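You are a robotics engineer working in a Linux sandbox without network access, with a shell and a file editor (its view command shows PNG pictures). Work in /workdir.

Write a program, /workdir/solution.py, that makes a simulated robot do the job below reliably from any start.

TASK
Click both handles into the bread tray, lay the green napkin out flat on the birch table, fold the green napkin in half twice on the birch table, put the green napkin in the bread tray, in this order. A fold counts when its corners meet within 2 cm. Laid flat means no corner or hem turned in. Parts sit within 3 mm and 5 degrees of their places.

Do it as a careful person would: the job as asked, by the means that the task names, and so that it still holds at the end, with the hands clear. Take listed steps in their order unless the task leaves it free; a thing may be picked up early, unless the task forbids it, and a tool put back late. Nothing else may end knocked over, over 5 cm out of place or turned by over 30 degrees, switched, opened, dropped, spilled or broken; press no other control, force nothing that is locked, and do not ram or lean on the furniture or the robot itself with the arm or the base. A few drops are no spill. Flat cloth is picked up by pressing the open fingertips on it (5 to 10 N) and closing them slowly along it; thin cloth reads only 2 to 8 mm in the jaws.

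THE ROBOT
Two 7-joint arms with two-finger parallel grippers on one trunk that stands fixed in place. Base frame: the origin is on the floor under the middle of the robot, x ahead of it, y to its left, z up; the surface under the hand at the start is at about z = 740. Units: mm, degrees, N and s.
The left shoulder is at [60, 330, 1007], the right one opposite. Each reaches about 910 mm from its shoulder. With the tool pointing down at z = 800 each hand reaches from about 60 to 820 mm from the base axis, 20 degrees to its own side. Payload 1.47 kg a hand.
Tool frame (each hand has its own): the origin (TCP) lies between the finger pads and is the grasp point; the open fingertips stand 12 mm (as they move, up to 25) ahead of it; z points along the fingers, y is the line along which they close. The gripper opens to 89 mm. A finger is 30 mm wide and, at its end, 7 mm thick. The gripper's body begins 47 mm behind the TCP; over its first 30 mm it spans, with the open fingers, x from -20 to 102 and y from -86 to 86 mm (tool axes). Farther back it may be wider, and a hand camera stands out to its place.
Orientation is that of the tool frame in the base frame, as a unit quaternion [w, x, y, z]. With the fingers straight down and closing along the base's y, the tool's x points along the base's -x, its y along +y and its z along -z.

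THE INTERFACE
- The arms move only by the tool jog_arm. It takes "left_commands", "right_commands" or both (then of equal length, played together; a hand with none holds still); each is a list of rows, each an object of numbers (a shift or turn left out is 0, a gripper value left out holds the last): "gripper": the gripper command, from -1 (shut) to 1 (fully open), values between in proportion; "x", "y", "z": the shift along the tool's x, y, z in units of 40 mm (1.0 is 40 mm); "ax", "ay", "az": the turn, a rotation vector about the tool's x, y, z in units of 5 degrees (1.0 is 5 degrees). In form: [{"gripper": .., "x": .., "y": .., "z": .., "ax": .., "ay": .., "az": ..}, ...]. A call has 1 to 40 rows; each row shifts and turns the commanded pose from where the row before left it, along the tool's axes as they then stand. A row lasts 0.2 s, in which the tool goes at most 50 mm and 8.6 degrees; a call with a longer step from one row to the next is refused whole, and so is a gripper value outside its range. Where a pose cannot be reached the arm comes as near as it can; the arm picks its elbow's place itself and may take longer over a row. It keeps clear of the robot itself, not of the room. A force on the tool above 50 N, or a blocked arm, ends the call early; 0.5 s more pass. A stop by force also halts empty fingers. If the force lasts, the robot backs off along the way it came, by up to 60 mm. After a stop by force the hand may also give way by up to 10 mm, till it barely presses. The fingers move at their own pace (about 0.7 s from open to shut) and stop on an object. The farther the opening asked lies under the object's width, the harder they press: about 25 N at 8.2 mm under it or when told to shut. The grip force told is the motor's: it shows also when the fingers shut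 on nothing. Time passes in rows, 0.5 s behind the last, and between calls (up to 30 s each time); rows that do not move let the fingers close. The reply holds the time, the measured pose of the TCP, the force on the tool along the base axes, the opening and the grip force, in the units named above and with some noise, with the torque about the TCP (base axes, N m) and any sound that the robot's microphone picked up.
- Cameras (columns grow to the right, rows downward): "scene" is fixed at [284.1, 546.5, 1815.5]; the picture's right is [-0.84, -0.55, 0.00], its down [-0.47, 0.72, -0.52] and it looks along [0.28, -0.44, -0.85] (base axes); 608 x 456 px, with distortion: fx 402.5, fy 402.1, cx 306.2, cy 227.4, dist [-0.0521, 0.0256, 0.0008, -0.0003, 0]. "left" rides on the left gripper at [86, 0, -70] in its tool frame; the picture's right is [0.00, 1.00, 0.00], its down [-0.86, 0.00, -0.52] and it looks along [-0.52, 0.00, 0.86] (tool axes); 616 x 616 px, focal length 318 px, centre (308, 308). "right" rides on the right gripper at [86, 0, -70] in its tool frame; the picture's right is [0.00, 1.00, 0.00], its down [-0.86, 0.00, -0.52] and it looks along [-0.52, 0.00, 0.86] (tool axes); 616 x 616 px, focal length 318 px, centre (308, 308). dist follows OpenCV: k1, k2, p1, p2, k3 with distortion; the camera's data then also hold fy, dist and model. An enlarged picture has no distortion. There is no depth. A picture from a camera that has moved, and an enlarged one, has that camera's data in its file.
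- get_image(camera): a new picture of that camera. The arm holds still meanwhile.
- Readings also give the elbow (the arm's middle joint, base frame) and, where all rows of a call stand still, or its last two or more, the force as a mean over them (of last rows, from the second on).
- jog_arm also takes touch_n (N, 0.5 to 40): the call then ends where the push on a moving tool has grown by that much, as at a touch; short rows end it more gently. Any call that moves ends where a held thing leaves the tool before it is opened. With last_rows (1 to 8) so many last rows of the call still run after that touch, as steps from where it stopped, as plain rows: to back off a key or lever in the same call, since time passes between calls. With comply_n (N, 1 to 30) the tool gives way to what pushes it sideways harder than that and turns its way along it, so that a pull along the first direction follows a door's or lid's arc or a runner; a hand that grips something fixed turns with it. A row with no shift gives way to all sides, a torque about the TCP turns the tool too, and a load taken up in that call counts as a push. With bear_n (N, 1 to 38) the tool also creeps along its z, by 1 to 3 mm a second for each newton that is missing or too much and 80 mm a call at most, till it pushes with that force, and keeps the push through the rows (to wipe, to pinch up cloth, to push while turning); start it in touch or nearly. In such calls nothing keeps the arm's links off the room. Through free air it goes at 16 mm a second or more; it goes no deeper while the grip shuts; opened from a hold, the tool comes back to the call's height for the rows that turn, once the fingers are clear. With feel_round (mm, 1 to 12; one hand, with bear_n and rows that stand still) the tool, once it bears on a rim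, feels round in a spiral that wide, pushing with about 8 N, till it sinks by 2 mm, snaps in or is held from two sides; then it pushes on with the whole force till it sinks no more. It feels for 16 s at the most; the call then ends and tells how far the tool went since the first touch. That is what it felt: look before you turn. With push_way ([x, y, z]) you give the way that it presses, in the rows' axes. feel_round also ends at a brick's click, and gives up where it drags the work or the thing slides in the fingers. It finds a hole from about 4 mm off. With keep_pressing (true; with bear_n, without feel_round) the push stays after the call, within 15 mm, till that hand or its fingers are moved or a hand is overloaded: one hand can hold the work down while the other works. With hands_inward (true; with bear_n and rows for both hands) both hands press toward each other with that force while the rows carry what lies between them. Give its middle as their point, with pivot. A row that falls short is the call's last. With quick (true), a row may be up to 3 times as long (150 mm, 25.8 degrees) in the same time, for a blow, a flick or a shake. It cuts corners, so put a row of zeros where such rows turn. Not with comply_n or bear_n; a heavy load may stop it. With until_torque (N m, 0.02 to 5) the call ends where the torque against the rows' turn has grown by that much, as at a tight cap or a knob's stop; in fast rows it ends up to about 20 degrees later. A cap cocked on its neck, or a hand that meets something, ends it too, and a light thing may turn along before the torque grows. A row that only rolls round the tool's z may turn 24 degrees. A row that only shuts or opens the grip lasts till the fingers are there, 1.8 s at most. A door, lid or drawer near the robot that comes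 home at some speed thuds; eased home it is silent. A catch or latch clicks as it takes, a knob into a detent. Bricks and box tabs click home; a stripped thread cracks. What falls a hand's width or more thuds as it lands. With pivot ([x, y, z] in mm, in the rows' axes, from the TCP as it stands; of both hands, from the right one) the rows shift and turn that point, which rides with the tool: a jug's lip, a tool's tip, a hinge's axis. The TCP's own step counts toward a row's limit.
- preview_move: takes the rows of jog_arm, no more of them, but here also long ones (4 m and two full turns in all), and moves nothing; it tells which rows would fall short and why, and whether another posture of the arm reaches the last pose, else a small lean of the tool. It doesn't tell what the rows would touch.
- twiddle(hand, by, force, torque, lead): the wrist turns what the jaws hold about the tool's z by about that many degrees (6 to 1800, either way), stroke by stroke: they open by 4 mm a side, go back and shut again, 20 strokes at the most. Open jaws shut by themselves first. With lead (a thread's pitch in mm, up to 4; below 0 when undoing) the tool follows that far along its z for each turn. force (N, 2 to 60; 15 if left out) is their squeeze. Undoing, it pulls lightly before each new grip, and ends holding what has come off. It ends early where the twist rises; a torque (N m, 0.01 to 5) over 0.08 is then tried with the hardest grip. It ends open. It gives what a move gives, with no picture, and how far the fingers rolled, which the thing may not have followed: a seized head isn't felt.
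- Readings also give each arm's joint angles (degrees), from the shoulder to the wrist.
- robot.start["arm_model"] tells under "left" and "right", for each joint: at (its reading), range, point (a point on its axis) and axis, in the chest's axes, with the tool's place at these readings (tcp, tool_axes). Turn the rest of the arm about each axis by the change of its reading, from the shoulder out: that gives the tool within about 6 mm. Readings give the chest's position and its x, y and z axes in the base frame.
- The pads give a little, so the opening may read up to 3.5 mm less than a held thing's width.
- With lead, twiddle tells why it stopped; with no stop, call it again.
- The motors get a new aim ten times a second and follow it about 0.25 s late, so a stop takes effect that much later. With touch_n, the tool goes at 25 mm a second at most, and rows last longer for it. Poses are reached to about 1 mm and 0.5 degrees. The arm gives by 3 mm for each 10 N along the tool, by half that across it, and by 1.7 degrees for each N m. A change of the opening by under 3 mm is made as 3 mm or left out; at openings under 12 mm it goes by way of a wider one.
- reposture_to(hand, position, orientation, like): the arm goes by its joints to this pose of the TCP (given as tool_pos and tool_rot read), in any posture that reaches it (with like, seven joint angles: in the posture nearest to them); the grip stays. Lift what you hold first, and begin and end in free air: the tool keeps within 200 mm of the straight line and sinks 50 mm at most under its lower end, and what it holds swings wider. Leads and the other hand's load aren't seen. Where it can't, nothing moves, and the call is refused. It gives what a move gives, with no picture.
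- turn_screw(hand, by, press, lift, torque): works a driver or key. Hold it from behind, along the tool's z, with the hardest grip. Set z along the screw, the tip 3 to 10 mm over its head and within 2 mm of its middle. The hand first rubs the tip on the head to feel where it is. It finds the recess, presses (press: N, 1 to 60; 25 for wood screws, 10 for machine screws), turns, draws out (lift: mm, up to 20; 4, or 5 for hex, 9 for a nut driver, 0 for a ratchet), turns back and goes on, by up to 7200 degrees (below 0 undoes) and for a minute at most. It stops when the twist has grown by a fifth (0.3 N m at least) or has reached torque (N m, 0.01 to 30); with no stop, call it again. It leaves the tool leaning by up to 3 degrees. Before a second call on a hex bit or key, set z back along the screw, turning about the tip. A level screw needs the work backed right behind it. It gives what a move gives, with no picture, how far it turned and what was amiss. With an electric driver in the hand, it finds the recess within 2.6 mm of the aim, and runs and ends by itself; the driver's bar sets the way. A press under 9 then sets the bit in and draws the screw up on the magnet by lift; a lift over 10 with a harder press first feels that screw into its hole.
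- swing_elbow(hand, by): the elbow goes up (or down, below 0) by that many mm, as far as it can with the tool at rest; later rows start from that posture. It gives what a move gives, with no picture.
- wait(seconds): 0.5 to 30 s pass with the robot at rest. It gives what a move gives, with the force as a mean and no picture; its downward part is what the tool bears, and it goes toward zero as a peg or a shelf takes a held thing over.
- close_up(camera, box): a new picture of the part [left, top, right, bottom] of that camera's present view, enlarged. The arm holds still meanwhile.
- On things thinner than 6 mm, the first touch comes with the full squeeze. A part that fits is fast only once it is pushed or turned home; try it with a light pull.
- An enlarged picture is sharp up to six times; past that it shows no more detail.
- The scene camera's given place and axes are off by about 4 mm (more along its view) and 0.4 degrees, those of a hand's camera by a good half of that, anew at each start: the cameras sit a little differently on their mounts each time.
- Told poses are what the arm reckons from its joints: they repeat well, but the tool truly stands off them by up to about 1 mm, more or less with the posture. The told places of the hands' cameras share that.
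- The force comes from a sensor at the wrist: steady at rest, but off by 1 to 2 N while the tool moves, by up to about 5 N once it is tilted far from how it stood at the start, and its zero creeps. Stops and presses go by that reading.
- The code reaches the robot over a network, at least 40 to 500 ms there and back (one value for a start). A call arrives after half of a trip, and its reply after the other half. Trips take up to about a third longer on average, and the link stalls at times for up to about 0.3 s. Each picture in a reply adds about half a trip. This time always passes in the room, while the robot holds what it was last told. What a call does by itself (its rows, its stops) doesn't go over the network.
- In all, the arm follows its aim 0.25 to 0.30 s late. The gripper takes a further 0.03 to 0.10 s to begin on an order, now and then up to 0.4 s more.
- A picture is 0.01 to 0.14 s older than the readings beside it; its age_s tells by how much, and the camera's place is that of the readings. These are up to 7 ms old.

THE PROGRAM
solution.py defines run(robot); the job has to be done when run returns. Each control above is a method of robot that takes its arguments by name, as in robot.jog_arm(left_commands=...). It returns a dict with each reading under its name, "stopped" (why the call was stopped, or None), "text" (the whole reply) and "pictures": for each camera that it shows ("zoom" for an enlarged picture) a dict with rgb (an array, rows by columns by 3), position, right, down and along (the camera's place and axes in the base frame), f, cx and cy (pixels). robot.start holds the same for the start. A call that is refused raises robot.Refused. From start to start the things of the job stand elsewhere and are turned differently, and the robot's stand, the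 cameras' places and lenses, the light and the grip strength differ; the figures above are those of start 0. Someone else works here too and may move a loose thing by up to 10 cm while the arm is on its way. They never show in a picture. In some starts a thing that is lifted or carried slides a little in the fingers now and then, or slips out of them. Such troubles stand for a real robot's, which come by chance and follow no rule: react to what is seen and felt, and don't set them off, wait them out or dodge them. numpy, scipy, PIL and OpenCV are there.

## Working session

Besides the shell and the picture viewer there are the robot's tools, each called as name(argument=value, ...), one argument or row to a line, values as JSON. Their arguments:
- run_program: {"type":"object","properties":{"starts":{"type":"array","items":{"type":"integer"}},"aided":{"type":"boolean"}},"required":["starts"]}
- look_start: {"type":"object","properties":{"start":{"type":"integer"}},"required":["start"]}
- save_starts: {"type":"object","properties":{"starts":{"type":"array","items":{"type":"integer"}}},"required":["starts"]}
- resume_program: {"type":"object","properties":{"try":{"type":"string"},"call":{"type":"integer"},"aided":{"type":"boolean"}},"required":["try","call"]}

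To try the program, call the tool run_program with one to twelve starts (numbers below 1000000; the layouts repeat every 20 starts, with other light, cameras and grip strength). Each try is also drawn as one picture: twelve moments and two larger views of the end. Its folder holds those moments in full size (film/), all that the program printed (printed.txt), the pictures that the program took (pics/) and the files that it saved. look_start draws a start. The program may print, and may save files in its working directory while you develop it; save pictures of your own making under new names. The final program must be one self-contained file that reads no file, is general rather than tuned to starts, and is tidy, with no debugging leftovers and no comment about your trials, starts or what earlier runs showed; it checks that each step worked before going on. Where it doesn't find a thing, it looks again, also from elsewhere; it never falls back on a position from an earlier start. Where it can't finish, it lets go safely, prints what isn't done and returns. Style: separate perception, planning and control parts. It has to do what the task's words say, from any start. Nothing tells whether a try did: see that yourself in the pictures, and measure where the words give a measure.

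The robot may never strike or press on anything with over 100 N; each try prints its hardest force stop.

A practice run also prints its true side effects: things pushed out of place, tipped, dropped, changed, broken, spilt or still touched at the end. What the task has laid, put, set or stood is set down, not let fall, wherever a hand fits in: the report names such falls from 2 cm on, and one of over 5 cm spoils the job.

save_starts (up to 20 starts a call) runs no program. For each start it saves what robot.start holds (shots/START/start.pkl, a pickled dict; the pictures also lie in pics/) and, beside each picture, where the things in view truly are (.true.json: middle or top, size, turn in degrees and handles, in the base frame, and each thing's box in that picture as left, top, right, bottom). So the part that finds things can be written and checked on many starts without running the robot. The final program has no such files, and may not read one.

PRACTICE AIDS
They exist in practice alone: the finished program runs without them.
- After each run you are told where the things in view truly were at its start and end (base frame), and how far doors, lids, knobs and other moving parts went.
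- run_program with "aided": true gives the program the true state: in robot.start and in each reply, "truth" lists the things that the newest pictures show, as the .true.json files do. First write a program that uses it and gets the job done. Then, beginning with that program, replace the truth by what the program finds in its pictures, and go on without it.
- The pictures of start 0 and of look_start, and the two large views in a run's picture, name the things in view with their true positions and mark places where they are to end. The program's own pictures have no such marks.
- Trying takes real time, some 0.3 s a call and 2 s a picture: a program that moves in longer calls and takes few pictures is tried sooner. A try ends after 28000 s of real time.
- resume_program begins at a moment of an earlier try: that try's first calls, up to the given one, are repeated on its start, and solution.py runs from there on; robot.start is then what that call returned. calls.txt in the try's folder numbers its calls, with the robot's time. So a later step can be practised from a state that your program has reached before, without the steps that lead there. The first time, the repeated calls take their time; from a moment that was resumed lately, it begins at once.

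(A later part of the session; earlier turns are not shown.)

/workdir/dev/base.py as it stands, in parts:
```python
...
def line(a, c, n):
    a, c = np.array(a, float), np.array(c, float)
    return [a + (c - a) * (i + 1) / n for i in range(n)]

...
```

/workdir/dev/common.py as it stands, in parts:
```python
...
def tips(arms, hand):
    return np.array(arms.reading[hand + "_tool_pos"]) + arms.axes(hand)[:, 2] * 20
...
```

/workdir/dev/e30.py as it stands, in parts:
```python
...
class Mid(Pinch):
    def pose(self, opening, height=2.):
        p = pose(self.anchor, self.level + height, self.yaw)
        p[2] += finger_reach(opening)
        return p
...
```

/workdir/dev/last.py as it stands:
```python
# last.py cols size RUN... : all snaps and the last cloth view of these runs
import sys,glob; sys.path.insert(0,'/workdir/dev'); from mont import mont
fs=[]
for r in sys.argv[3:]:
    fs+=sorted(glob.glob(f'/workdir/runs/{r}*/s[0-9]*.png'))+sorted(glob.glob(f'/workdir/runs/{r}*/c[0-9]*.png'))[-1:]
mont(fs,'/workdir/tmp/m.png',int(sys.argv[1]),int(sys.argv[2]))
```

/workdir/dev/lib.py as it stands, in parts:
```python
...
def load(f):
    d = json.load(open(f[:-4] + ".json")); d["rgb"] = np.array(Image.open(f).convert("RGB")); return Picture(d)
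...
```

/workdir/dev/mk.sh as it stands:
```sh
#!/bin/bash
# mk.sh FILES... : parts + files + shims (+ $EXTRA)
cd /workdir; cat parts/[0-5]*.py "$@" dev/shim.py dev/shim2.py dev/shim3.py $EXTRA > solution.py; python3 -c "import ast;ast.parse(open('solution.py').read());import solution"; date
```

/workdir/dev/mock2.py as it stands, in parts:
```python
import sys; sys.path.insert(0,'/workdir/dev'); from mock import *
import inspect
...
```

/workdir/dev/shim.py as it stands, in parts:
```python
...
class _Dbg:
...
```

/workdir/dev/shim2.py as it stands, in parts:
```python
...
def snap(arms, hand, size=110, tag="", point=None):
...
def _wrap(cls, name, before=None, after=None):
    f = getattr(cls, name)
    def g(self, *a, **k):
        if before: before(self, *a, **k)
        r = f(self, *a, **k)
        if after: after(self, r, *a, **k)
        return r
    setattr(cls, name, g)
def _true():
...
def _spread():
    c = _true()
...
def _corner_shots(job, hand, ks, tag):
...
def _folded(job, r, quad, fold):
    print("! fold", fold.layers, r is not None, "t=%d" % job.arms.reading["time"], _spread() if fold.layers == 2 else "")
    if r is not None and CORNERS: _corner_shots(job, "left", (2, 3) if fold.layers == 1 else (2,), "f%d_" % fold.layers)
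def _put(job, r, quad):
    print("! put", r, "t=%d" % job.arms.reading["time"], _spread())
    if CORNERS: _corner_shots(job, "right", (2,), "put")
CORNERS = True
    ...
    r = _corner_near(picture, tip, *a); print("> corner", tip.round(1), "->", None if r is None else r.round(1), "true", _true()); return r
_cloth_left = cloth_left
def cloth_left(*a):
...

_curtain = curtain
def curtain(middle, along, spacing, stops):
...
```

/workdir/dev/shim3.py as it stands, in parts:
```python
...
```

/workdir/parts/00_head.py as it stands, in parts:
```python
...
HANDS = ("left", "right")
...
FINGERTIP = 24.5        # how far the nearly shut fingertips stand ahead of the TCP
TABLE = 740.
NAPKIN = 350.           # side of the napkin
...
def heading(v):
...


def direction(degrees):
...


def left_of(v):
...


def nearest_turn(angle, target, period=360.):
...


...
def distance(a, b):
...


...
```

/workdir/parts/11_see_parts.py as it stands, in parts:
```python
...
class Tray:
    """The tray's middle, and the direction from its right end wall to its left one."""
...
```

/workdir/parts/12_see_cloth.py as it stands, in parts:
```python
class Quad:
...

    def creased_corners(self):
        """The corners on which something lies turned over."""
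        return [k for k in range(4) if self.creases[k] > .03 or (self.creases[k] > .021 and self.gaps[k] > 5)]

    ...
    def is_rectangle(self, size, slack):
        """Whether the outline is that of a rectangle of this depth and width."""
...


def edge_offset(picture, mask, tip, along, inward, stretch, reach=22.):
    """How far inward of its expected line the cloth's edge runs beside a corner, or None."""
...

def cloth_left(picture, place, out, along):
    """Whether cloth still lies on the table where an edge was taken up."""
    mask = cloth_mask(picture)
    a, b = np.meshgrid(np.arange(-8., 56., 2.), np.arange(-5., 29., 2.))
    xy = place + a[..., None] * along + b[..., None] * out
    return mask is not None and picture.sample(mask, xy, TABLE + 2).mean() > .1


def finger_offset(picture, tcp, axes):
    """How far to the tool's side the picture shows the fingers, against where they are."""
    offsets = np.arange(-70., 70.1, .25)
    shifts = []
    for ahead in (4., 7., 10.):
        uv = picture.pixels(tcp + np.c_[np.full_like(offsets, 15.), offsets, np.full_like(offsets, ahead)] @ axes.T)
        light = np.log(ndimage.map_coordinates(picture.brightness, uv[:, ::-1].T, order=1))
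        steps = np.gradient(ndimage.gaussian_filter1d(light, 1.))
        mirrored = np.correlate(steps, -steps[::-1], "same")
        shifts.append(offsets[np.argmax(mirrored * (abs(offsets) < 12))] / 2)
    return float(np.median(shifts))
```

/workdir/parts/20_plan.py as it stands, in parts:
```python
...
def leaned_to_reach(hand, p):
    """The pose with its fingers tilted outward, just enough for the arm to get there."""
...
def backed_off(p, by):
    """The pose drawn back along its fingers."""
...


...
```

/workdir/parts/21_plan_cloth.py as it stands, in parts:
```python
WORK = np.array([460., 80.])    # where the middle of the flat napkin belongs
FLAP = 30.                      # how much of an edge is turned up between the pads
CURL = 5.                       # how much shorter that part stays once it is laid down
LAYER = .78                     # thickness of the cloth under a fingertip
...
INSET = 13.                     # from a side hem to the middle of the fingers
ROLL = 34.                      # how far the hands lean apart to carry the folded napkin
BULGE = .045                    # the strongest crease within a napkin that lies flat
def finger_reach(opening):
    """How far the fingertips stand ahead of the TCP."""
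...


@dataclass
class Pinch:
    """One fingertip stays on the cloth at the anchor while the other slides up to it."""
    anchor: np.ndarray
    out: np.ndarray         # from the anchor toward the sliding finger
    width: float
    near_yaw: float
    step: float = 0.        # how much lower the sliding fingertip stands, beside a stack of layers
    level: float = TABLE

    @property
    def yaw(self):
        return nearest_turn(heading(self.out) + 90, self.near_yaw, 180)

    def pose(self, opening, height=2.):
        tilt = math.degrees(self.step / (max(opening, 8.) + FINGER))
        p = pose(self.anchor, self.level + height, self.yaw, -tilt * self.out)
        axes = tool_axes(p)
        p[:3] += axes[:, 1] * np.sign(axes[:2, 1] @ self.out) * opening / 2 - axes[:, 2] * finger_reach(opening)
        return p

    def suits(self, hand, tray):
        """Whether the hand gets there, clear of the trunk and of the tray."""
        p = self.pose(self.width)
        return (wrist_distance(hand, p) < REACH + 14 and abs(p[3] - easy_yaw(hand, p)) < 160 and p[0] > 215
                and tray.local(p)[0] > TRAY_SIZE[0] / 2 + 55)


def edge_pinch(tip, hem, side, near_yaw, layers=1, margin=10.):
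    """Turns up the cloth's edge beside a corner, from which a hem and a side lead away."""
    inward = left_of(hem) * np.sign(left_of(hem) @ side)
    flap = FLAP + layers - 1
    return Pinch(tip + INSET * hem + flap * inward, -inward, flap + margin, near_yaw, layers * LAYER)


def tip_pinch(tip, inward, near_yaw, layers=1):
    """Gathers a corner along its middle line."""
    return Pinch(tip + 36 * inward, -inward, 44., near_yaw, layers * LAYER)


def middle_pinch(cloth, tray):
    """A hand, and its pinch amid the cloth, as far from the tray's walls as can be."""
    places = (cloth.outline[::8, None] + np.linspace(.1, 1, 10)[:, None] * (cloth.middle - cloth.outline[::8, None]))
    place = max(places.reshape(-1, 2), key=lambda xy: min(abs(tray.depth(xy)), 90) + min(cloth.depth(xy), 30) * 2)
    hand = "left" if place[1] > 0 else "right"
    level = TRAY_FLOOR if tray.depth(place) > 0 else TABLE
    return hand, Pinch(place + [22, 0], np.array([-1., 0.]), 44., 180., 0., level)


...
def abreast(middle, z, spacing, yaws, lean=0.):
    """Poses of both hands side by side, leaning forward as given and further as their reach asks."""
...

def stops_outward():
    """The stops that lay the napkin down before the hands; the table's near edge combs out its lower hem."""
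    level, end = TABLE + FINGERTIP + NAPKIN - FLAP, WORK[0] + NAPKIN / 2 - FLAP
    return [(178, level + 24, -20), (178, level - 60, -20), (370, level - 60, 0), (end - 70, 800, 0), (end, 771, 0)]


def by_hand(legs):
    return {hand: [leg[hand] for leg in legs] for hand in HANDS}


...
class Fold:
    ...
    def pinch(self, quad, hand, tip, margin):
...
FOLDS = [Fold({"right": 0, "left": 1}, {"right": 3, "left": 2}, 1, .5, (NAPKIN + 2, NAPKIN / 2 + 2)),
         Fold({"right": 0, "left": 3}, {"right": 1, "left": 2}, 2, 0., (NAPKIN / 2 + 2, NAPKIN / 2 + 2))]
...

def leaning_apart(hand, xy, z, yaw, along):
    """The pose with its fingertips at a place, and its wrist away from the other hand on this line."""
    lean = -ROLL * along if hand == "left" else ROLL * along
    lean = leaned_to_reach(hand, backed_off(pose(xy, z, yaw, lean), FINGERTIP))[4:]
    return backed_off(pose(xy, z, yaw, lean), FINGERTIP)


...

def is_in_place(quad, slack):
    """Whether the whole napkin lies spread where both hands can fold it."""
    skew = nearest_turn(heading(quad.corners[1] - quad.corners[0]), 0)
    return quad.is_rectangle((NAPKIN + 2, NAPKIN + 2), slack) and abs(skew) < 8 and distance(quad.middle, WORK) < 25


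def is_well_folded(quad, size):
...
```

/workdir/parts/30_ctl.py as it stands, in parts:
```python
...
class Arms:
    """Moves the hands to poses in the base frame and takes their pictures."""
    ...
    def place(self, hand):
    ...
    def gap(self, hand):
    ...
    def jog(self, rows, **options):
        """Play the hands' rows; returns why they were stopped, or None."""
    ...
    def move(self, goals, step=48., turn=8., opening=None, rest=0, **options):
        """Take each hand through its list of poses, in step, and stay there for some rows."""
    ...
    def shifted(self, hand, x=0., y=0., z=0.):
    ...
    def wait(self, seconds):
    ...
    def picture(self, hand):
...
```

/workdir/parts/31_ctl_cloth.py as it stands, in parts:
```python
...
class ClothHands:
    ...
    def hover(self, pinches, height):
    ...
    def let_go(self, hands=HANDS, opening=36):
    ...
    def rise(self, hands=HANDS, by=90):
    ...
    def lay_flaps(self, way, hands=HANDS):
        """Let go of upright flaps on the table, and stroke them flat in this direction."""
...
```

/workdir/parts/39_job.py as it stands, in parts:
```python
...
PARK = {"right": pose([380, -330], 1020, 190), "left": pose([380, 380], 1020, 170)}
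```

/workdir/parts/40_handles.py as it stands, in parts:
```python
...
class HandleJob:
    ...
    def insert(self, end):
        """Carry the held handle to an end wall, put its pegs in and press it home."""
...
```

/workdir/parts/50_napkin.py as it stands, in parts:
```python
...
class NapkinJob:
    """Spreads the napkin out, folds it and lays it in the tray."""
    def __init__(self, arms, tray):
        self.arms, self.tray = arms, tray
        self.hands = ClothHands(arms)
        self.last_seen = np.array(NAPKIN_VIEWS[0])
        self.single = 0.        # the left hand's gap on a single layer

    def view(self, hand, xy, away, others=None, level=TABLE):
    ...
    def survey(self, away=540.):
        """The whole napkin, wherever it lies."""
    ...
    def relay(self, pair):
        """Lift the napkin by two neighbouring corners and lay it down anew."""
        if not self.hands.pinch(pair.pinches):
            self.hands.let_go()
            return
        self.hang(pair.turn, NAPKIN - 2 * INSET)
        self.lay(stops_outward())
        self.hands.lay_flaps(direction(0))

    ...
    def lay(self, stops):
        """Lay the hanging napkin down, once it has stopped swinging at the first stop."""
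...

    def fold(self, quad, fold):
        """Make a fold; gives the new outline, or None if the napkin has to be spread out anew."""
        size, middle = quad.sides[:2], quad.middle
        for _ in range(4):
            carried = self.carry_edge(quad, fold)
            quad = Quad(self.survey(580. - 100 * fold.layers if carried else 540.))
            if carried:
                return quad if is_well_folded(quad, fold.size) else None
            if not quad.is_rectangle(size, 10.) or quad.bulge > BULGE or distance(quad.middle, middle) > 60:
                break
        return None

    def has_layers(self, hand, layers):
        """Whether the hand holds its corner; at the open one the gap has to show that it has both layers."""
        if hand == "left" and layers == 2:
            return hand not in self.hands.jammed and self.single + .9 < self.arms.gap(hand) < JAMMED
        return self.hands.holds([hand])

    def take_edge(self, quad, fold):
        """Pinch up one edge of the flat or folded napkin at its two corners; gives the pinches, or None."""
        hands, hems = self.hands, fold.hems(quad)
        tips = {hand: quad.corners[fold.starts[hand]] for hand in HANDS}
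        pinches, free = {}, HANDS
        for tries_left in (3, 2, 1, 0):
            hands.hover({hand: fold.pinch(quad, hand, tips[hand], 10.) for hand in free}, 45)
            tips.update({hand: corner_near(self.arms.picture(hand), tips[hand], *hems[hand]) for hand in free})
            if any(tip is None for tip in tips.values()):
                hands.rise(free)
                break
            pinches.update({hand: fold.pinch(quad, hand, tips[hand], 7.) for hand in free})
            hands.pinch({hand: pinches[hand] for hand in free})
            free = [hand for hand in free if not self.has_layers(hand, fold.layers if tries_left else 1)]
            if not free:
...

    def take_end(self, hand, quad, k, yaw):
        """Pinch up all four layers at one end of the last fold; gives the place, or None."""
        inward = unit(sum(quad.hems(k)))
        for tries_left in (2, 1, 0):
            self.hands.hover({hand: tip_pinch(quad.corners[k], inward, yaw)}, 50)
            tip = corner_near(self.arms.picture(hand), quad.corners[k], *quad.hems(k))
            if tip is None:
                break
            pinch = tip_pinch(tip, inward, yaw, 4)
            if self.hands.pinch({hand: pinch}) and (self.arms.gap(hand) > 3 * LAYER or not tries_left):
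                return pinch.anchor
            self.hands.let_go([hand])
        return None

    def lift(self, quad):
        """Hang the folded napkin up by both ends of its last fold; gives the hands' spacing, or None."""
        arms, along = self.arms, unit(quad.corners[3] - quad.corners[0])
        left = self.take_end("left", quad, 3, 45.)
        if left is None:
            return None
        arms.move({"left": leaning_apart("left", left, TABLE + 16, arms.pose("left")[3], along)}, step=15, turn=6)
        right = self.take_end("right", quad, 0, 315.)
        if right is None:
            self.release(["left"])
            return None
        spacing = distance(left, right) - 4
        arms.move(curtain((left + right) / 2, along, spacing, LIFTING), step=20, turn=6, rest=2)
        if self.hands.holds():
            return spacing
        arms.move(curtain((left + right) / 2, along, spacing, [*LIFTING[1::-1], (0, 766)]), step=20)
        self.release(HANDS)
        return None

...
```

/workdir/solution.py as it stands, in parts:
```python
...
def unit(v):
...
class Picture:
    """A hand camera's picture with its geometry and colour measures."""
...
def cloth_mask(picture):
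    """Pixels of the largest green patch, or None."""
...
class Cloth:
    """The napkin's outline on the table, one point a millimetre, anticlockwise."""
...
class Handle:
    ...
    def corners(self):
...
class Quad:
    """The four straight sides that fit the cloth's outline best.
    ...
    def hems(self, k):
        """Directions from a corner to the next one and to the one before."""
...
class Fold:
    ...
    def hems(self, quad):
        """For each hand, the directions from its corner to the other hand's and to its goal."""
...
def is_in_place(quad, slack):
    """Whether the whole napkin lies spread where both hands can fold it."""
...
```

View /workdir/tmp/m.png

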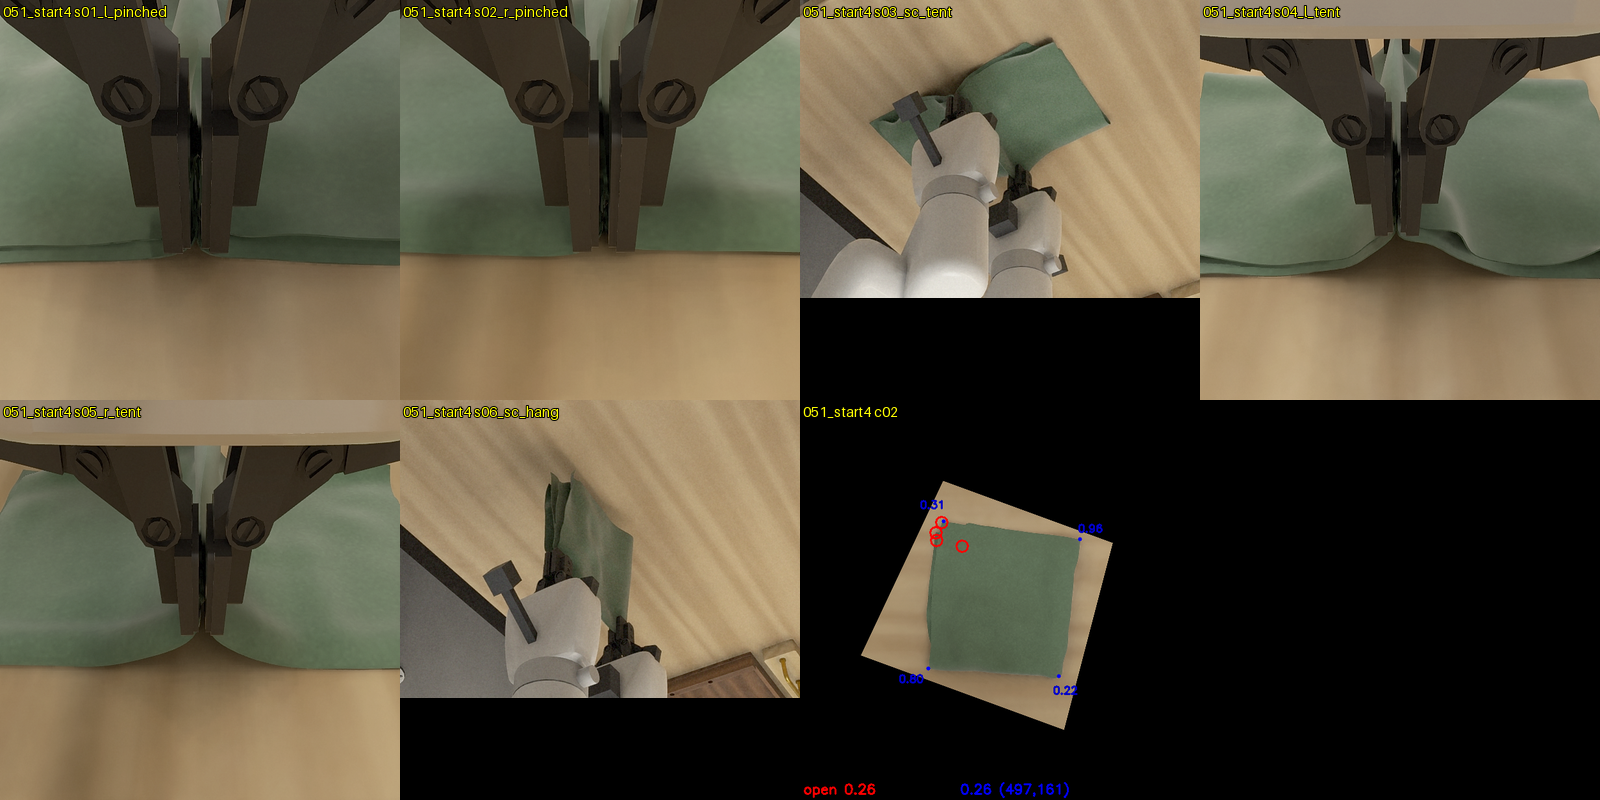

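```bash
cd /workdir && cat > dev/flaws.py <<'EOF'
import sys,glob,pickle,numpy as np,cv2,importlib.util,re
spec=importlib.util.spec_from_file_location('sol','/workdir/solution.py'); S=importlib.util.module_from_spec(spec); sys.modules['sol']=S; spec.loader.exec_module(S)
rows=[]
for d in sorted(glob.glob(f'/workdir/runs/{sys.argv[1]}_*'),key=lambda d:int(d.split('start')[1])):
    for f in sorted(glob.glob(d+'/c[0-9]*.pkl')):
        D,t,level=pickle.load(open(f,'rb')); P=S.Picture(D); C=S.Cloth(P,S.cloth_mask(P),level)
        if C.area<.9*350**2 or not t: continue
        q=S.Quad(C)
        if not S.is_in_place(q,11): continue
        T=np.array(t['own_corners'])
        for k in range(4):
            z=T[np.argmin(np.linalg.norm(T[:,:2]-q.corners[k],axis=1))]
            rows.append((d.split('start')[1],int(f[-6:-4]),k,q.gaps[k],q.creases[k]*1000,(z[:2]-q.corners[k])@S.unit(sum(q.hems(k))),z[2]-741))
bad=[r for r in rows if r[3]>5 or r[4]>30 or r[5]>9]
print(len(rows),len(bad)); print('; '.join('%s:%d:%d g%.0f c%.0f in%.0f z%.0f'%r for r in bad))
pickle.dump(bad,open('/workdir/tmp/bad.pkl','wb'))
ok=np.array([r[3:] for r in rows if r not in bad]); print('ok inward pct',np.percentile(ok[:,2],[10,50,90]),'z',np.percentile(ok[:,3],[10,50,75,90]))
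EOF
python3 dev/flaws.py 050; python3 dev/zoomc.py 8 200 35 050 $(python3 -c "
import pickle;b=pickle.load(open('/workdir/tmp/bad.pkl','rb'));print(*['%s:%d:%d'%r[:3] for r in b[:48]])")
```

```text
180 57
1:6:3 g29 c46 in48 z25; 1:8:2 g15 c15 in25 z0; 1:8:3 g29 c31 in43 z28; 1:9:2 g11 c16 in10 z0; 1:9:3 g9 c30 in25 z30; 1:10:0 g11 c23 in21 z30; 1:10:2 g3 c16 in10 z14; 1:10:3 g8 c14 in8 z0; 1:11:2 g4 c15 in13 z16; 1:11:3 g8 c14 in8 z0; 1:12:2 g6 c14 in13 z14; 1:12:3 g5 c14 in5 z0; 1:13:1 g9 c16 in5 z0; 1:13:2 g18 c27 in27 z11; 1:13:3 g6 c14 in7 z0; 1:14:1 g8 c16 in6 z0; 1:14:2 g2 c16 in10 z15; 1:14:3 g7 c15 in7 z0; 3:6:3 g3 c49 in1 z8; 4:5:0 g6 c36 in11 z13; 4:5:3 g5 c21 in0 z1; 5:6:3 g5 c15 in13 z24; 7:5:1 g16 c71 in32 z14; 7:5:3 g5 c16 in3 z0; 7:6:3 g7 c14 in4 z0; 7:7:2 g12 c31 in12 z17; 7:8:3 g8 c14 in6 z0; 7:9:3 g7 c14 in5 z0; 7:10:0 g8 c14 in8 z0; 7:10:2 g5 c13 in6 z8; 7:11:1 g18 c13 in29 z0; 7:11:3 g8 c17 in13 z16; 7:12:0 g12 c17 in19 z14; 7:13:1 g10 c13 in17 z0; 8:4:1 g8 c16 in14 z0; 8:5:1 g6 c15 in19 z0; 8:5:3 g5 c20 in2 z7; 8:6:0 g11 c19 in18 z10; 8:7:0 g11 c23 in19 z11; 8:9:0 g8 c21 in14 z15; 8:10:1 g9 c15 in20 z0; 8:11:2 g16 c15 in36 z2; 11:6:0 g5 c15 in-1 z0; 11:7:0 g5 c16 in-2 z0; 12:6:0 g6 c16 in4 z1; 12:6:1 g20 c49 in29 z14; 12:6:2 g6 c25 in13 z10; 12:7:0 g9 c19 in4 z0; 12:8:0 g10 c20 in6 z0; 14:8:0 g13 c29 in16 z19; 14:8:2 g17 c14 in28 z0; 14:9:2 g15 c14 in19 z0; 19:5:0 g5 c20 in3 z14; 19:5:1 g8 c19 in8 z14; 19:5:2 g17 c36 in18 z7; 19:6:0 g6 c19 in3 z14; 19:6:1 g7 c17 in7 z14
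ok inward pct [-3.6  0.   3.9] z [ 0.  4.  9. 12.]
```

View /workdir/tmp/m.png

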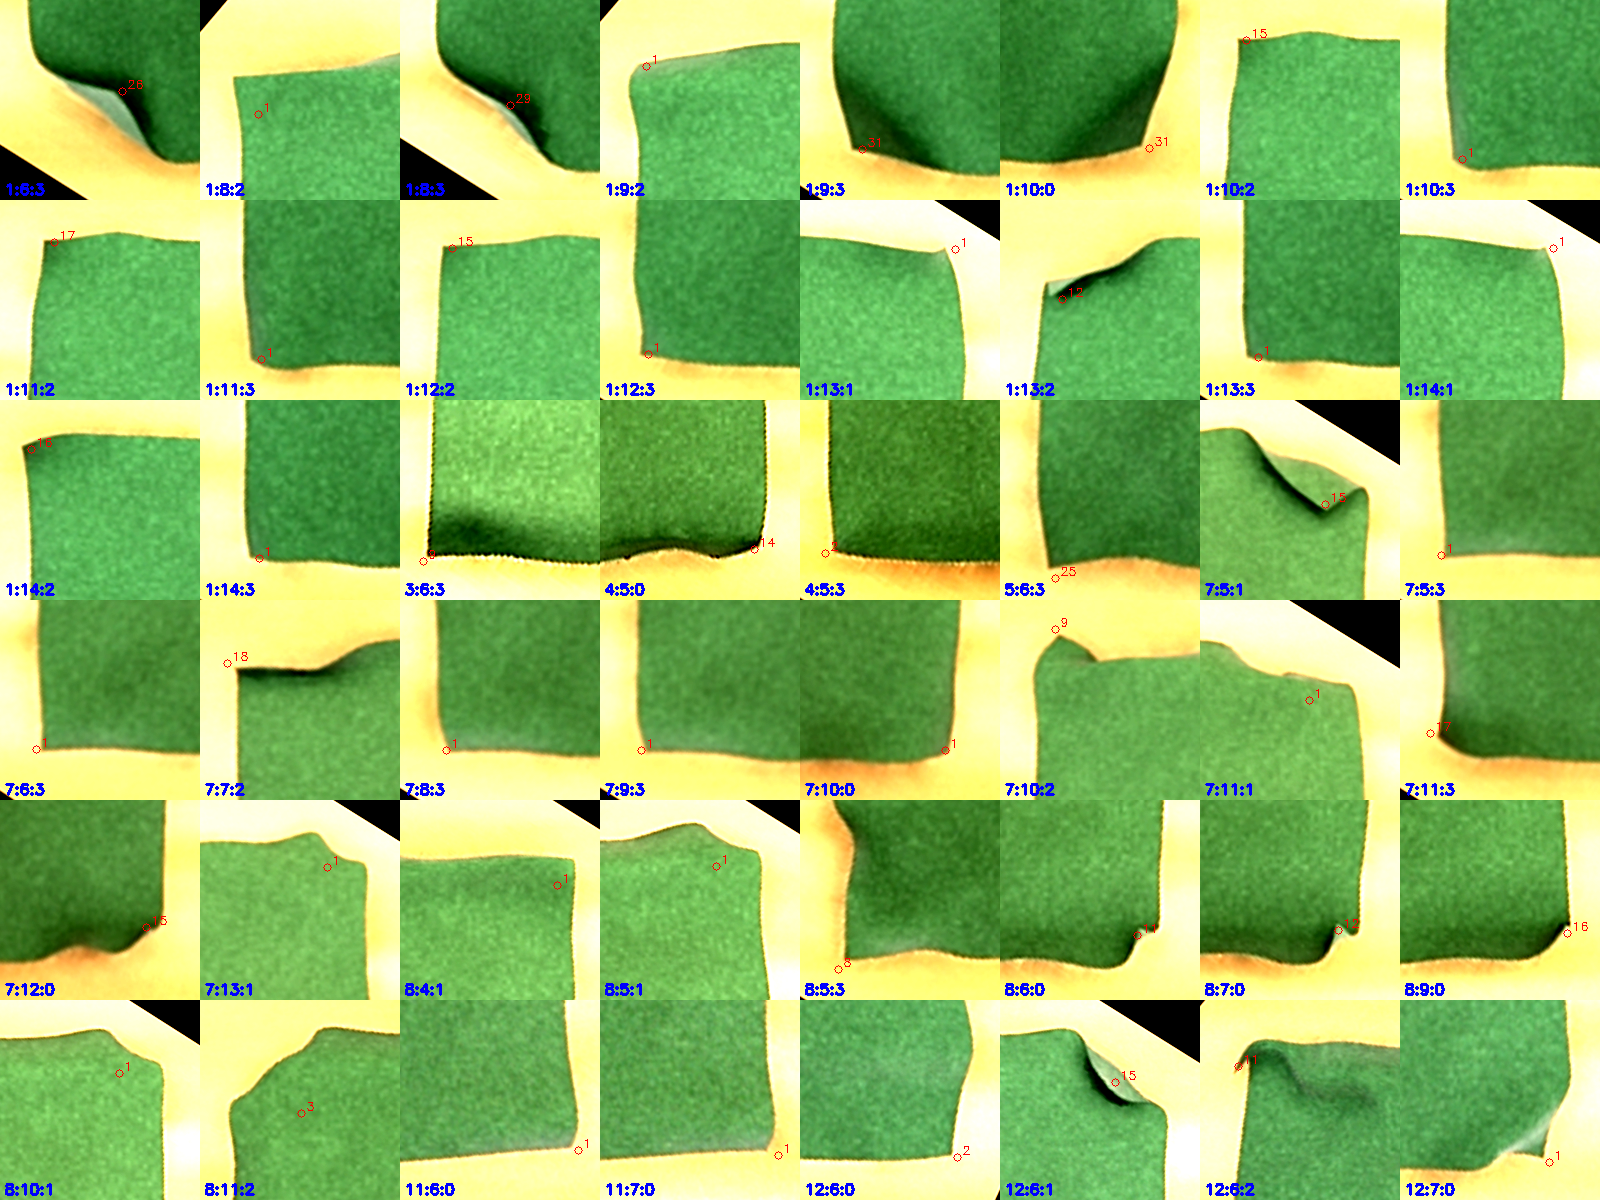

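```bash
cd /workdir && cat > dev/e31.py <<'EOF'


def run(robot):
    arms = Arms(robot); tray = Tray(np.array([387., -450.]), np.array([0, 1.]))
    job = NapkinJob(arms, tray); H = job.hands
    job.last_seen = np.array([460., 165.])
    quad = Quad(job.survey(480.)); h = "left"
    tip = np.array(_true()[0][:2], float); print("! start", _true()[0])
    def shot(tag):
        arms.move({h: pose(tip + [-60, -10], 800, 90, (0, 0))}, rest=2); snap(arms, h, 90, tag, np.r_[tip + [-10, -10], 745]); print("!", tag, _true()[0])
    arms.move({h: pose(tip + [-60, -10], 850, 90)}, opening=3); shot("before")
    def press(xy, yaw, force, rows):
        arms.move({h: [pose(xy + [-25, -25], 790, yaw), pose(xy + [-20, -20], 770, yaw), pose(xy, 769, yaw)]}, step=14)
        arms.jog({h: [{}] * rows}, bear_n=force); H.rise([h], 30)
    press(tip + [-14, -12], 180, 5, 6); shot("p5")
    press(tip + [-14, -12], 180, 25, 20); shot("p25")
    press(tip + [-14, -25], 180, 25, 20); press(tip + [-12, -14], 90, 25, 20);  press(tip + [-25, -14], 90, 25, 20); shot("p25x")
    press(tip + [-10, -10], 135, 10, 6); arms.jog({h: [{}] * 2}); 
    arms.move({h: pose(tip + [-8, -8], 769, 135)}, step=14); arms.jog({h: [{}] * 8}, bear_n=20, keep_pressing=True); arms.wait(15); H.rise([h], 30); shot("long")
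EOF
bash dev/mk.sh dev/e31.py
```

```text
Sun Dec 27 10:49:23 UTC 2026
```

resume_program(
  try="027_start4",
  call=73,
  aided=true,
)

```text
start 4: the program ran to its end; ended at 235 s after 37 calls; force stops 0; side effects: none; picture: runs/052_start4/film.png
truly, at the start (base frame, mm): bread tray middle [387.0, -450.0, 756.0], turned -91.0 degrees; brass handle middle [566.0, -495.0, 779.0], turned -180.0 degrees; brass handle middle [566.0, -375.0, 779.0], turned -180.0 degrees; green napkin middle [505.0, 253.0, 759.0], its own corners [[422.0, 191.0, 741.0], [448.0, 275.0, 740.0], [449.0, 277.0, 776.0], [655.0, 212.0, 741.0]], 26% lying open; birch table top [596.0, -380.0, 740.0], turned -90.0 degrees; bread tray top [387.0, -450.0, 748.0], turned -91.0 degrees; handle block middle [566.0, -435.0, 753.0], turned -90.0 degrees
truly, at the end (base frame, mm): bread tray middle [387.0, -450.0, 756.0], turned -91.0 degrees; brass handle middle [566.0, -495.0, 779.0], turned -180.0 degrees; brass handle middle [566.0, -375.0, 779.0], turned -180.0 degrees; green napkin middle [497.0, 170.0, 742.0], its own corners [[675.0, 243.0, 747.0], [333.0, 258.0, 742.0], [320.0, 263.0, 742.0], [648.0, 223.0, 741.0]], 51% lying open; birch table top [596.0, -380.0, 740.0], turned -90.0 degrees; bread tray top [387.0, -450.0, 748.0], turned -91.0 degrees; handle block middle [566.0, -435.0, 753.0], turned -90.0 degrees
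real 248 s; ! start [651, 237, 755] ! before [651, 237, 755] ! p5 [651, 237, 755] ! p25 [656, 239, 755] ! p25x [672, 243, 748] ! long [675, 243, 747]
```

```bash
cd /workdir && python3 dev/last.py 6 260 052
```

```text
(no output)
```

View /workdir/tmp/m.png

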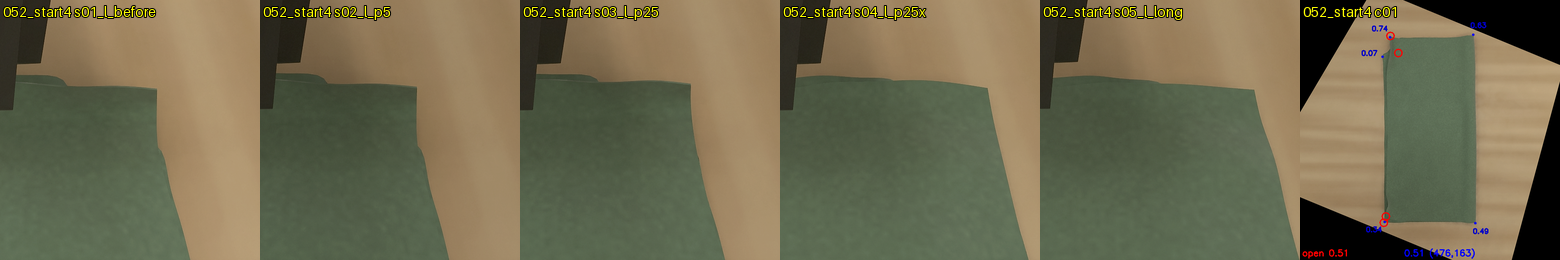

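```bash
cd /workdir && cat > dev/e32.py <<'EOF'


def run(robot):
    arms = Arms(robot); tray = Tray(np.array([387., -450.]), np.array([0, 1.]))
    job = NapkinJob(arms, tray); H = job.hands
    job.last_seen = np.array([460., 80.])
    quad = Quad(job.survey()); print("! start", _true(), quad.corners.round().tolist())
    fold = FOLDS[1]; tips = {"right": quad.corners[0], "left": quad.corners[3]}; hems = fold.hems(quad)
    def state(tag):
        T = np.array(_true()); out = []
        for h in HANDS:
            z = T[np.argmin(np.linalg.norm(T[:, :2] - tips[h], axis=1))]
            out.append([round((z[:2] - tips[h]) @ hems[h][1]), int(z[2] - 741)])
            snap(arms, h, 70, tag, np.r_[tips[h] + 12 * hems[h][1], 745])
        print("!", tag, out)
    P = {h: edge_pinch(tips[h], *hems[h], y) for h, y in zip(HANDS, (270, 90))}
    H.hover(P, 45); state("flat")
    print("! pinch", H.pinch(P), [arms.gap(h) for h in HANDS])
    H.lay_flaps(-hems["left"][1]); H.hover(P, 45); state("ironed")
    def press(force, rows, tag):
        S = {h: Pinch(tips[h] + 13 * hems[h][0] + 24 * hems[h][1], -hems[h][1], 10., P[h].yaw) for h in HANDS}
        arms.move({h: [s.pose(10, 40) + [20, 0, 0, 0, 0, 0], s.pose(10, 14) + [14, 0, 0, 0, 0, 0], s.pose(10, 5)] for h, s in S.items()}, step=14, opening=10)
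        arms.jog({h: [{}] * rows for h in HANDS}, bear_n=force)
        H.hover(P, 45); state(tag)
    press(5, 8, "p5"); press(28, 14, "p28"); press(28, 40, "p28long")
    arms.wait(20); state("wait")
EOF
bash dev/mk.sh dev/e32.py
```

```text
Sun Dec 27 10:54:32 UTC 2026
```

resume_program(
  try="011_start4",
  call=47,
  aided=true,
)

```text
start 4: the program ran to its end; ended at 187 s after 39 calls; force stops 0; side effects: none; picture: runs/053_start4/film.png
truly, at the start (base frame, mm): bread tray middle [387.0, -450.0, 756.0], turned -91.0 degrees; brass handle middle [566.0, -495.0, 779.0], turned -180.0 degrees; brass handle middle [566.0, -375.0, 779.0], turned -180.0 degrees; green napkin middle [505.0, 253.0, 759.0], its own corners [[422.0, 191.0, 741.0], [448.0, 275.0, 740.0], [449.0, 277.0, 776.0], [655.0, 212.0, 741.0]], 26% lying open; birch table top [596.0, -380.0, 740.0], turned -90.0 degrees; bread tray top [387.0, -450.0, 748.0], turned -91.0 degrees; handle block middle [566.0, -435.0, 753.0], turned -90.0 degrees
truly, at the end (base frame, mm): bread tray middle [387.0, -450.0, 756.0], turned -91.0 degrees; brass handle middle [566.0, -495.0, 779.0], turned -180.0 degrees; brass handle middle [566.0, -375.0, 779.0], turned -180.0 degrees; green napkin middle [459.0, 70.0, 741.0], its own corners [[625.0, -111.0, 741.0], [272.0, -94.0, 747.0], [293.0, 255.0, 741.0], [615.0, 210.0, 741.0]], 99% lying open; birch table top [596.0, -380.0, 740.0], turned -90.0 degrees; bread tray top [387.0, -450.0, 748.0], turned -91.0 degrees; handle block middle [566.0, -435.0, 753.0], turned -90.0 degrees
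real 266 s; ! start [[643, -100, 741], [295, -89, 746], [296, 250, 741], [622, 222, 741]] [[294.0, -91.0], [645.0, -104.0], [655.0, 251.0], [302.0, 249.0]] ! flat [[-6, 0], [1, 5]] ! pinch True [2.0, 2.0] ! ironed [[-3, 0], [-1, 6]] ! p5 [[-5, 0], [-1, 7]] ! p28 [[-8, 0], [-21, 34]] ! p28long [[-9, 0], [-22, 6]] ! wait [[-9, 0], [-22, 6]]
```

```bash
cd /workdir && python3 dev/last.py 7 220 053
```

```text
(no output)
```

View /workdir/tmp/m.png

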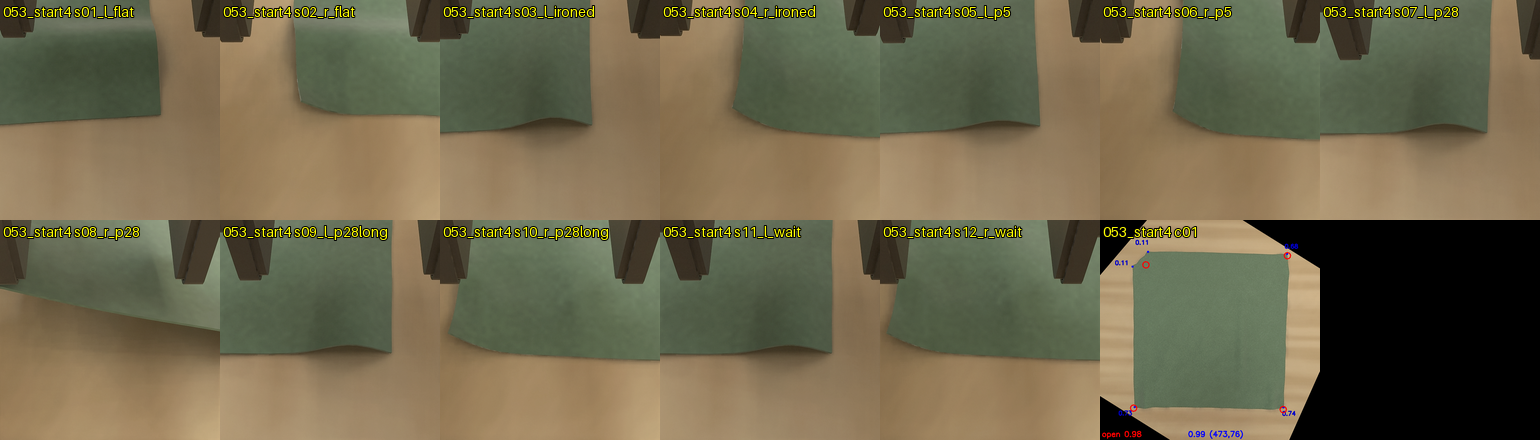

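```bash
cd /workdir && cp -r parts dev/old/parts_1100 && cat > dev/ed.py <<'EOF'
class F:
    def __init__(s,p): s.p='/workdir/'+p; s.s=open(s.p).read()
    def __enter__(s): return s
    def __exit__(s,e,*a):
        if e is None: open(s.p,'w').write(s.s)
    def rep(s,a,b):
        assert s.s.count(a)==1,(a,s.s.count(a)); s.s=s.s.replace(a,b)
    def cut(s,a,b,new=''):
        i=s.s.index(a); j=s.s.index(b,i) if b else len(s.s); s.s=s.s[:i]+new+s.s[j:]
EOF
python3 - <<'EOF'
import sys; sys.path.insert(0,'/workdir/dev'); from ed import F
with F('parts/21_plan_cloth.py') as f:
    f.cut("CURL = 5.","LAYER =","PLEAT = 28.                     # how much of each half is gathered between the pads for a fold\n")
    f.rep("ROLL = 34. ","ROLL = 45. ")
    f.cut("def edge_pinch(","def tip_pinch(",'''class Pleat(Pinch):
    """Both fingertips slide up to the anchor, and raise a pleat there."""

    def pose(self, opening, height=2.):
        return pose(self.anchor, self.level + height + finger_reach(opening), self.yaw)


def edge_pinch(tip, hem, side, near_yaw):
    """Turns up the cloth's edge beside a corner, from which a hem and a side lead away."""
    inward = left_of(hem) * np.sign(left_of(hem) @ side)
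    return Pinch(tip + INSET * hem + FLAP * inward, -inward, FLAP + 10, near_yaw, LAYER)


''')
    f.rep("Pinch(place + [22, 0], np.array([-1., 0.]), 44., 180., 0., level)","Pleat(place, direction(0), 2 * PLEAT, 180., 0., level)")
    f.cut("def stops_outward(","def by_hand(",'''def stops_outward(drop, end):
    """The stops that lay it down before the hands, up to x = end; the table's near edge combs out its lower hem."""
    level = TABLE + FINGERTIP + drop
    return [(178, level + 24, -20), (178, level - 55, -20), (370, level - 55, 0), (end - 70, 800, 0), (end, 771, 0)]


''')
    f.cut("@dataclass\nclass Fold:","def leaning_apart(",'''@dataclass
class Fold:
    """For each hand, the side of the outline that it takes in the middle, and its yaw there."""
    sides: dict
    yaws: dict
    layers: int
    size: tuple             # depth and width of the result

    def pleat(self, hand, middle, along):
        return Pleat(middle + INSET * left_of(along), along, 2 * PLEAT, self.yaws[hand])


FOLDS = [Fold({"left": 2, "right": 0}, {"left": 270., "right": 90.}, 1, (NAPKIN / 2 + 2, NAPKIN + 2)),
         Fold({"left": 1, "right": 3}, {"left": 180., "right": 180.}, 2, (NAPKIN / 2 + 2, NAPKIN / 2 + 2))]


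def turning_abreast(poses):
    """The legs on which two hands go round each other till the left one is on the left."""
    middle = (poses["left"][:2] + poses["right"][:2]) / 2
    arm = poses["left"][:2] - middle
    turn = nearest_turn(90 - heading(arm), 0)
    return [{hand: pose(middle + side * np.linalg.norm(arm) * direction(heading(arm) + part), poses[hand][2],
                        poses[hand][3] + part) for hand, side in zip(HANDS, (1, -1))}
            for part in np.linspace(0, turn, 2 + int(abs(turn) / 7))[1:]]


''')
    f.cut("def leaning_apart(","def is_in_place(",'''def leaning_apart(hand, xy, z, yaw, along, roll):
    """The pose with its fingertips at a place, and its wrist away from the other hand on this line."""
    lean = -roll * along if hand == "left" else roll * along
    lean = leaned_to_reach(hand, backed_off(pose(xy, z, yaw, lean), FINGERTIP))[4:]
    return backed_off(pose(xy, z, yaw, lean), FINGERTIP)


def curtain(middle, along, spacing, stops):
    """Both hands' poses with the folded napkin hanging between them, at stops (beyond the middle, z, roll)."""
    return {hand: [leaning_apart(hand, middle + side * spacing / 2 * along - beyond * left_of(along), z,
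                                 nearest_turn(heading(along), yaw, 180), along, roll) for beyond, z, roll in stops]
            for hand, side, yaw in zip(HANDS, (1, -1), (90, 270))}


LIFTING = [(-5, 790, 34), (-40, 860, ROLL), (-60, 985, ROLL)]
OVER_TRAY = [(140, 985, ROLL)]
INTO_TRAY = [(140, 888, ROLL), (70, 878, ROLL), (0, 842, ROLL), (-45, 802, 40), (-72, 776, 34)]


''')
with F('parts/12_see_cloth.py') as f:
    f.rep('''    def creased_corners(self):''','''    def side(self, k):
        """The middle and the direction of the side that follows a corner."""
        return (self.corners[k] + self.corners[(k + 1) % 4]) / 2, self.hems(k)[0]

    def creased_corners(self):''')
    f.cut("def cloth_left(","def finger_offset(",'''def hem_middle(picture, middle, along):
    """The middle of a whole hem near an expected place, or None; the cloth lies to the left of it."""
    mask, inward = cloth_mask(picture), left_of(along)
    if mask is None:
        return None
    ends = [edge_offset(picture, mask, middle - way * NAPKIN / 2, inward, way, (30, 90)) for way in (along, -along)]
    beside = [edge_offset(picture, mask, middle, way, inward, (10, 60)) for way in (along, -along)]
    if None in ends + beside:
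        return None
    return middle + (ends[0] - ends[1]) / 2 * along + np.mean(beside) * inward


''')
with F('parts/50_napkin.py') as f:
    f.rep("        self.single = 0.        # the left hand's gap on a single layer\n","")
    f.rep('''        self.lay(stops_outward())
        self.hands.lay_flaps''','''        self.lay(stops_outward(NAPKIN - FLAP, WORK[0] + NAPKIN / 2 - FLAP))
        self.hands.lay_flaps''')
    f.rep("self.lay(stops_outward())","self.lay(stops_outward(NAPKIN - FLAP, WORK[0] + NAPKIN / 2 - FLAP))")
    f.cut("    def fold(self","    def take_end(",'''    def fold(self, quad, fold):
        """Make a fold; gives the new outline, or None if the napkin has to be spread out anew."""
        arms, size, middle = self.arms, quad.sides[:2], quad.middle
        for _ in range(4):
            if self.take_middle(quad, fold):
                break
            quad = Quad(self.survey())
            if not quad.is_rectangle(size, 10.) or quad.bulge > BULGE or distance(quad.middle, middle) > 60:
                return None
        else:
            return None
        arms.move({hand: arms.shifted(hand, z=NAPKIN / 2) for hand in HANDS}, step=22)
        arms.move(by_hand(turning_abreast({hand: arms.pose(hand) for hand in HANDS})))
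        self.lay(stops_outward(NAPKIN / 2 - PLEAT, WORK[0] + NAPKIN / 4 - PLEAT))
        self.hands.lay_flaps(direction(0))
        quad = Quad(self.survey(580. - 100 * fold.layers))
        return quad if is_well_folded(quad, fold.size) else None

    def take_middle(self, quad, fold):
        """Pinch up a pleat at both ends of the line of a fold; tells whether the hands have it."""
        hands, sides = self.hands, {hand: quad.side(k) for hand, k in fold.sides.items()}
        hands.hover({hand: fold.pleat(hand, *sides[hand]) for hand in HANDS}, 165)
        middles = {hand: hem_middle(self.arms.picture(hand), *sides[hand]) for hand in HANDS}
        if any(middle is None for middle in middles.values()):
            return False
        pleats = {hand: fold.pleat(hand, middles[hand], sides[hand][1]) for hand in HANDS}
        if hands.pinch(pleats):
            return True
        hands.let_go()
        return False

''')
    f.rep('''unit(quad.corners[3] - quad.corners[0])
        left = self.take_end("left", quad, 3, 45.)''','''quad.side(1)[1]
        left = self.take_end("left", quad, 2, 135.)''')
    f.rep('arms.pose("left")[3], along)}','arms.pose("left")[3], along, 34)}')
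    f.rep('self.take_end("right", quad, 0, 315.)','self.take_end("right", quad, 1, 225.)')
    f.rep("(0, 766)]","(0, 766, 34)]")
with F('dev/shim2.py') as f:
    f.cut("_cloth_left = cloth_left","_curtain =",'''_hem_middle = hem_middle
def hem_middle(picture, middle, along):
    r = _hem_middle(picture, middle, along); print("> middle", middle.round(1), "->", None if r is None else r.round(1)); return r
_wrap(NapkinJob, "lay", before=lambda self, s: print("> hanging", _spread(), _true(), [self.arms.gap(h) for h in HANDS]), after=lambda self, r, s: print("> down", _spread(), _true(), [self.arms.gap(h) for h in HANDS]))
''')
    f.rep('''(2, 3) if fold.layers == 1 else (2,)''','''(0, 3) if fold.layers == 1 else (0,)''')
    f.rep('''_corner_shots(job, "right", (2,), "put")''','''_corner_shots(job, "right", (1,), "put")''')
EOF
cat > dev/e33.py <<'EOF'


def rel(tag):
    c = np.array(_true()); print("!", tag, _spread(), c[0].tolist(), str((c[1:] - c[0]).tolist()).replace(" ", ""))
def run(robot):
    arms = Arms(robot); tray = Tray(np.array([409., -388.]), direction(85))
    job = NapkinJob(arms, tray); H = job.hands
    job.last_seen = WORK
    quad = Quad(job.survey()); rel("flat")
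    for fold in FOLDS:
        job.fold(quad, fold); quad = _Dbg.quad; rel("fold")
EOF
bash dev/mk.sh dev/e33.py; grep -n "^! flat" -B6 runs/050_start2/log.txt | cut -c1-90; tail -3 runs/050_start2/calls.txt; awk '$2+0>244 && $2+0<249' runs/050_start2/calls.txt; head -3 runs/050_start2/calls.txt
```

```text
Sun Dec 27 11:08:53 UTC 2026
114-    #102 t=238.1 jog_arm  | l [572.6, 240.4, 766.1, 89.9, 4.0, -0.1] F[-1.3, -0.5, 5.3
115-    #103 t=242.1 jog_arm {'bear_n': 6} | l [603.6, 240.8, 759.2, 90.0, 0.6, -0.1] F[-2
116-    #104 t=243.5 jog_arm  | l [602.4, 241.4, 846.2, 89.8, 1.0, -0.2] F[-0.6, -0.1, -0.
117-    #105 t=246.6 jog_arm  | l [405.5, 112.5, 1189.6, 148.1, 12.9, -7.9] F[0.0, 0.7, -0
118-c05 left area 0.99 true [[281, 255, 744], [278, -101, 741], [625, -99, 748], [626, 255
119-q  t=246 [[274, -99], [624, -95], [624, 251], [276, 250]] sides [351. 346. 348. 350.] 
120:! flat t=246
201 455.1 s close_up
202 455.8 s close_up
203 457.8 s jog_arm
105 246.6 s jog_arm
106 246.9 s get_image
107 247.5 s close_up
1 5.3 s jog_arm
2 5.7 s get_image
3 10.4 s jog_arm
```

```bash
cd /workdir && cat > dev/e34.py <<'EOF'


def run(robot):
    arms = Arms(robot)
    def comb(spacing, yaws):
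        out = []
        for x, z, lean in stops_outward(147, 520)[:4]:
            g = abreast([x, WORK[1]], z, spacing, yaws, lean); t = arms.reading["time"]
            st = arms.move(g, step=30, rest=1)
            out.append((round(arms.reading["time"] - t, 1), st, *[round(distance(arms.place(h), g[h][:3])) for h in HANDS]))
        print("!", spacing, out)
    arms.move(abreast(WORK, 940, 324, FOLDS[0].yaws), opening=3); comb(324, FOLDS[0].yaws)
    arms.move({"left": PARK["left"], "right": PARK["right"]})
    for z in (930, 790, 940):
        g = {"left": pose(WORK + [75, 0], z, 180), "right": pose(WORK - [75, 0], z, 180)}
        st = arms.move(g, opening=56 if z == 930 else 3); print("!", st, [round(distance(arms.place(h), g[h][:3])) for h in HANDS])
    legs = turning_abreast({h: arms.pose(h) for h in HANDS}); t = arms.reading["time"]
    st = arms.move(by_hand(legs)); print("!", st, round(arms.reading["time"] - t, 1), [round(distance(arms.place(h), legs[-1][h][:3])) for h in HANDS])
    comb(150, {"left": 270, "right": 270})
EOF
bash dev/mk.sh dev/e34.py
```

```text
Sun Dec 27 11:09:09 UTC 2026
```

run_program(
  starts=[0],
  aided=true,
)

```text
start 0: the program ran to its end; ended at 38 s after 14 calls; force stops 2, the hardest at 53 N; side effects: none; picture: runs/054_start0/film.png
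truly, at the start (base frame, mm): bread tray middle [411.0, -391.0, 756.0], turned -92.0 degrees; brass handle middle [626.0, -457.0, 779.0], turned 175.0 degrees; brass handle middle [636.0, -337.0, 779.0], turned 175.0 degrees; green napkin middle [487.0, 274.0, 763.0], its own corners [[402.0, 223.0, 741.0], [449.0, 339.0, 741.0], [429.0, 309.0, 795.0], [592.0, 179.0, 741.0]], 22% lying open; bread tray top [411.0, -391.0, 748.0], turned -92.0 degrees; handle block middle [631.0, -397.0, 753.0], turned -95.0 degrees
truly, at the end (base frame, mm): bread tray middle [411.0, -391.0, 756.0], turned -92.0 degrees; brass handle middle [626.0, -457.0, 779.0], turned 175.0 degrees; brass handle middle [636.0, -337.0, 779.0], turned 175.0 degrees; green napkin middle [487.0, 275.0, 762.0], its own corners [[397.0, 235.0, 741.0], [449.0, 339.0, 741.0], [430.0, 308.0, 795.0], [592.0, 179.0, 741.0]], 22% lying open; birch table top [646.0, -330.0, 740.0], turned -90.0 degrees; handle block middle [631.0, -397.0, 753.0], turned -95.0 degrees
real 61 s; ! 324 [(2.9, None, 1, 1), (1.6, None, 0, 1), (2.3, None, 1, 1), (1.7, None, 1, 0)] ! None [11, 11] ! None [9, 10] ! stopped in row 4 (left hand): the force on the tool passed its limit at 50 N (the readings are from after the stop) (hand on the other arm); the commanded pose is now the measured one [16, 17] ! None 3.6 [5, 6] ! 150 [(2.9, None, 9, 7), (1.5, 'stopped in row 4 (right hand): the force on the tool passed its limit at 53 N (the readings are from after the stop) (hand on the other arm); the commanded pose is now the measured one', 15, 10), (2.4, None, 6, 10), (1.8, None, 12, 10)]
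```

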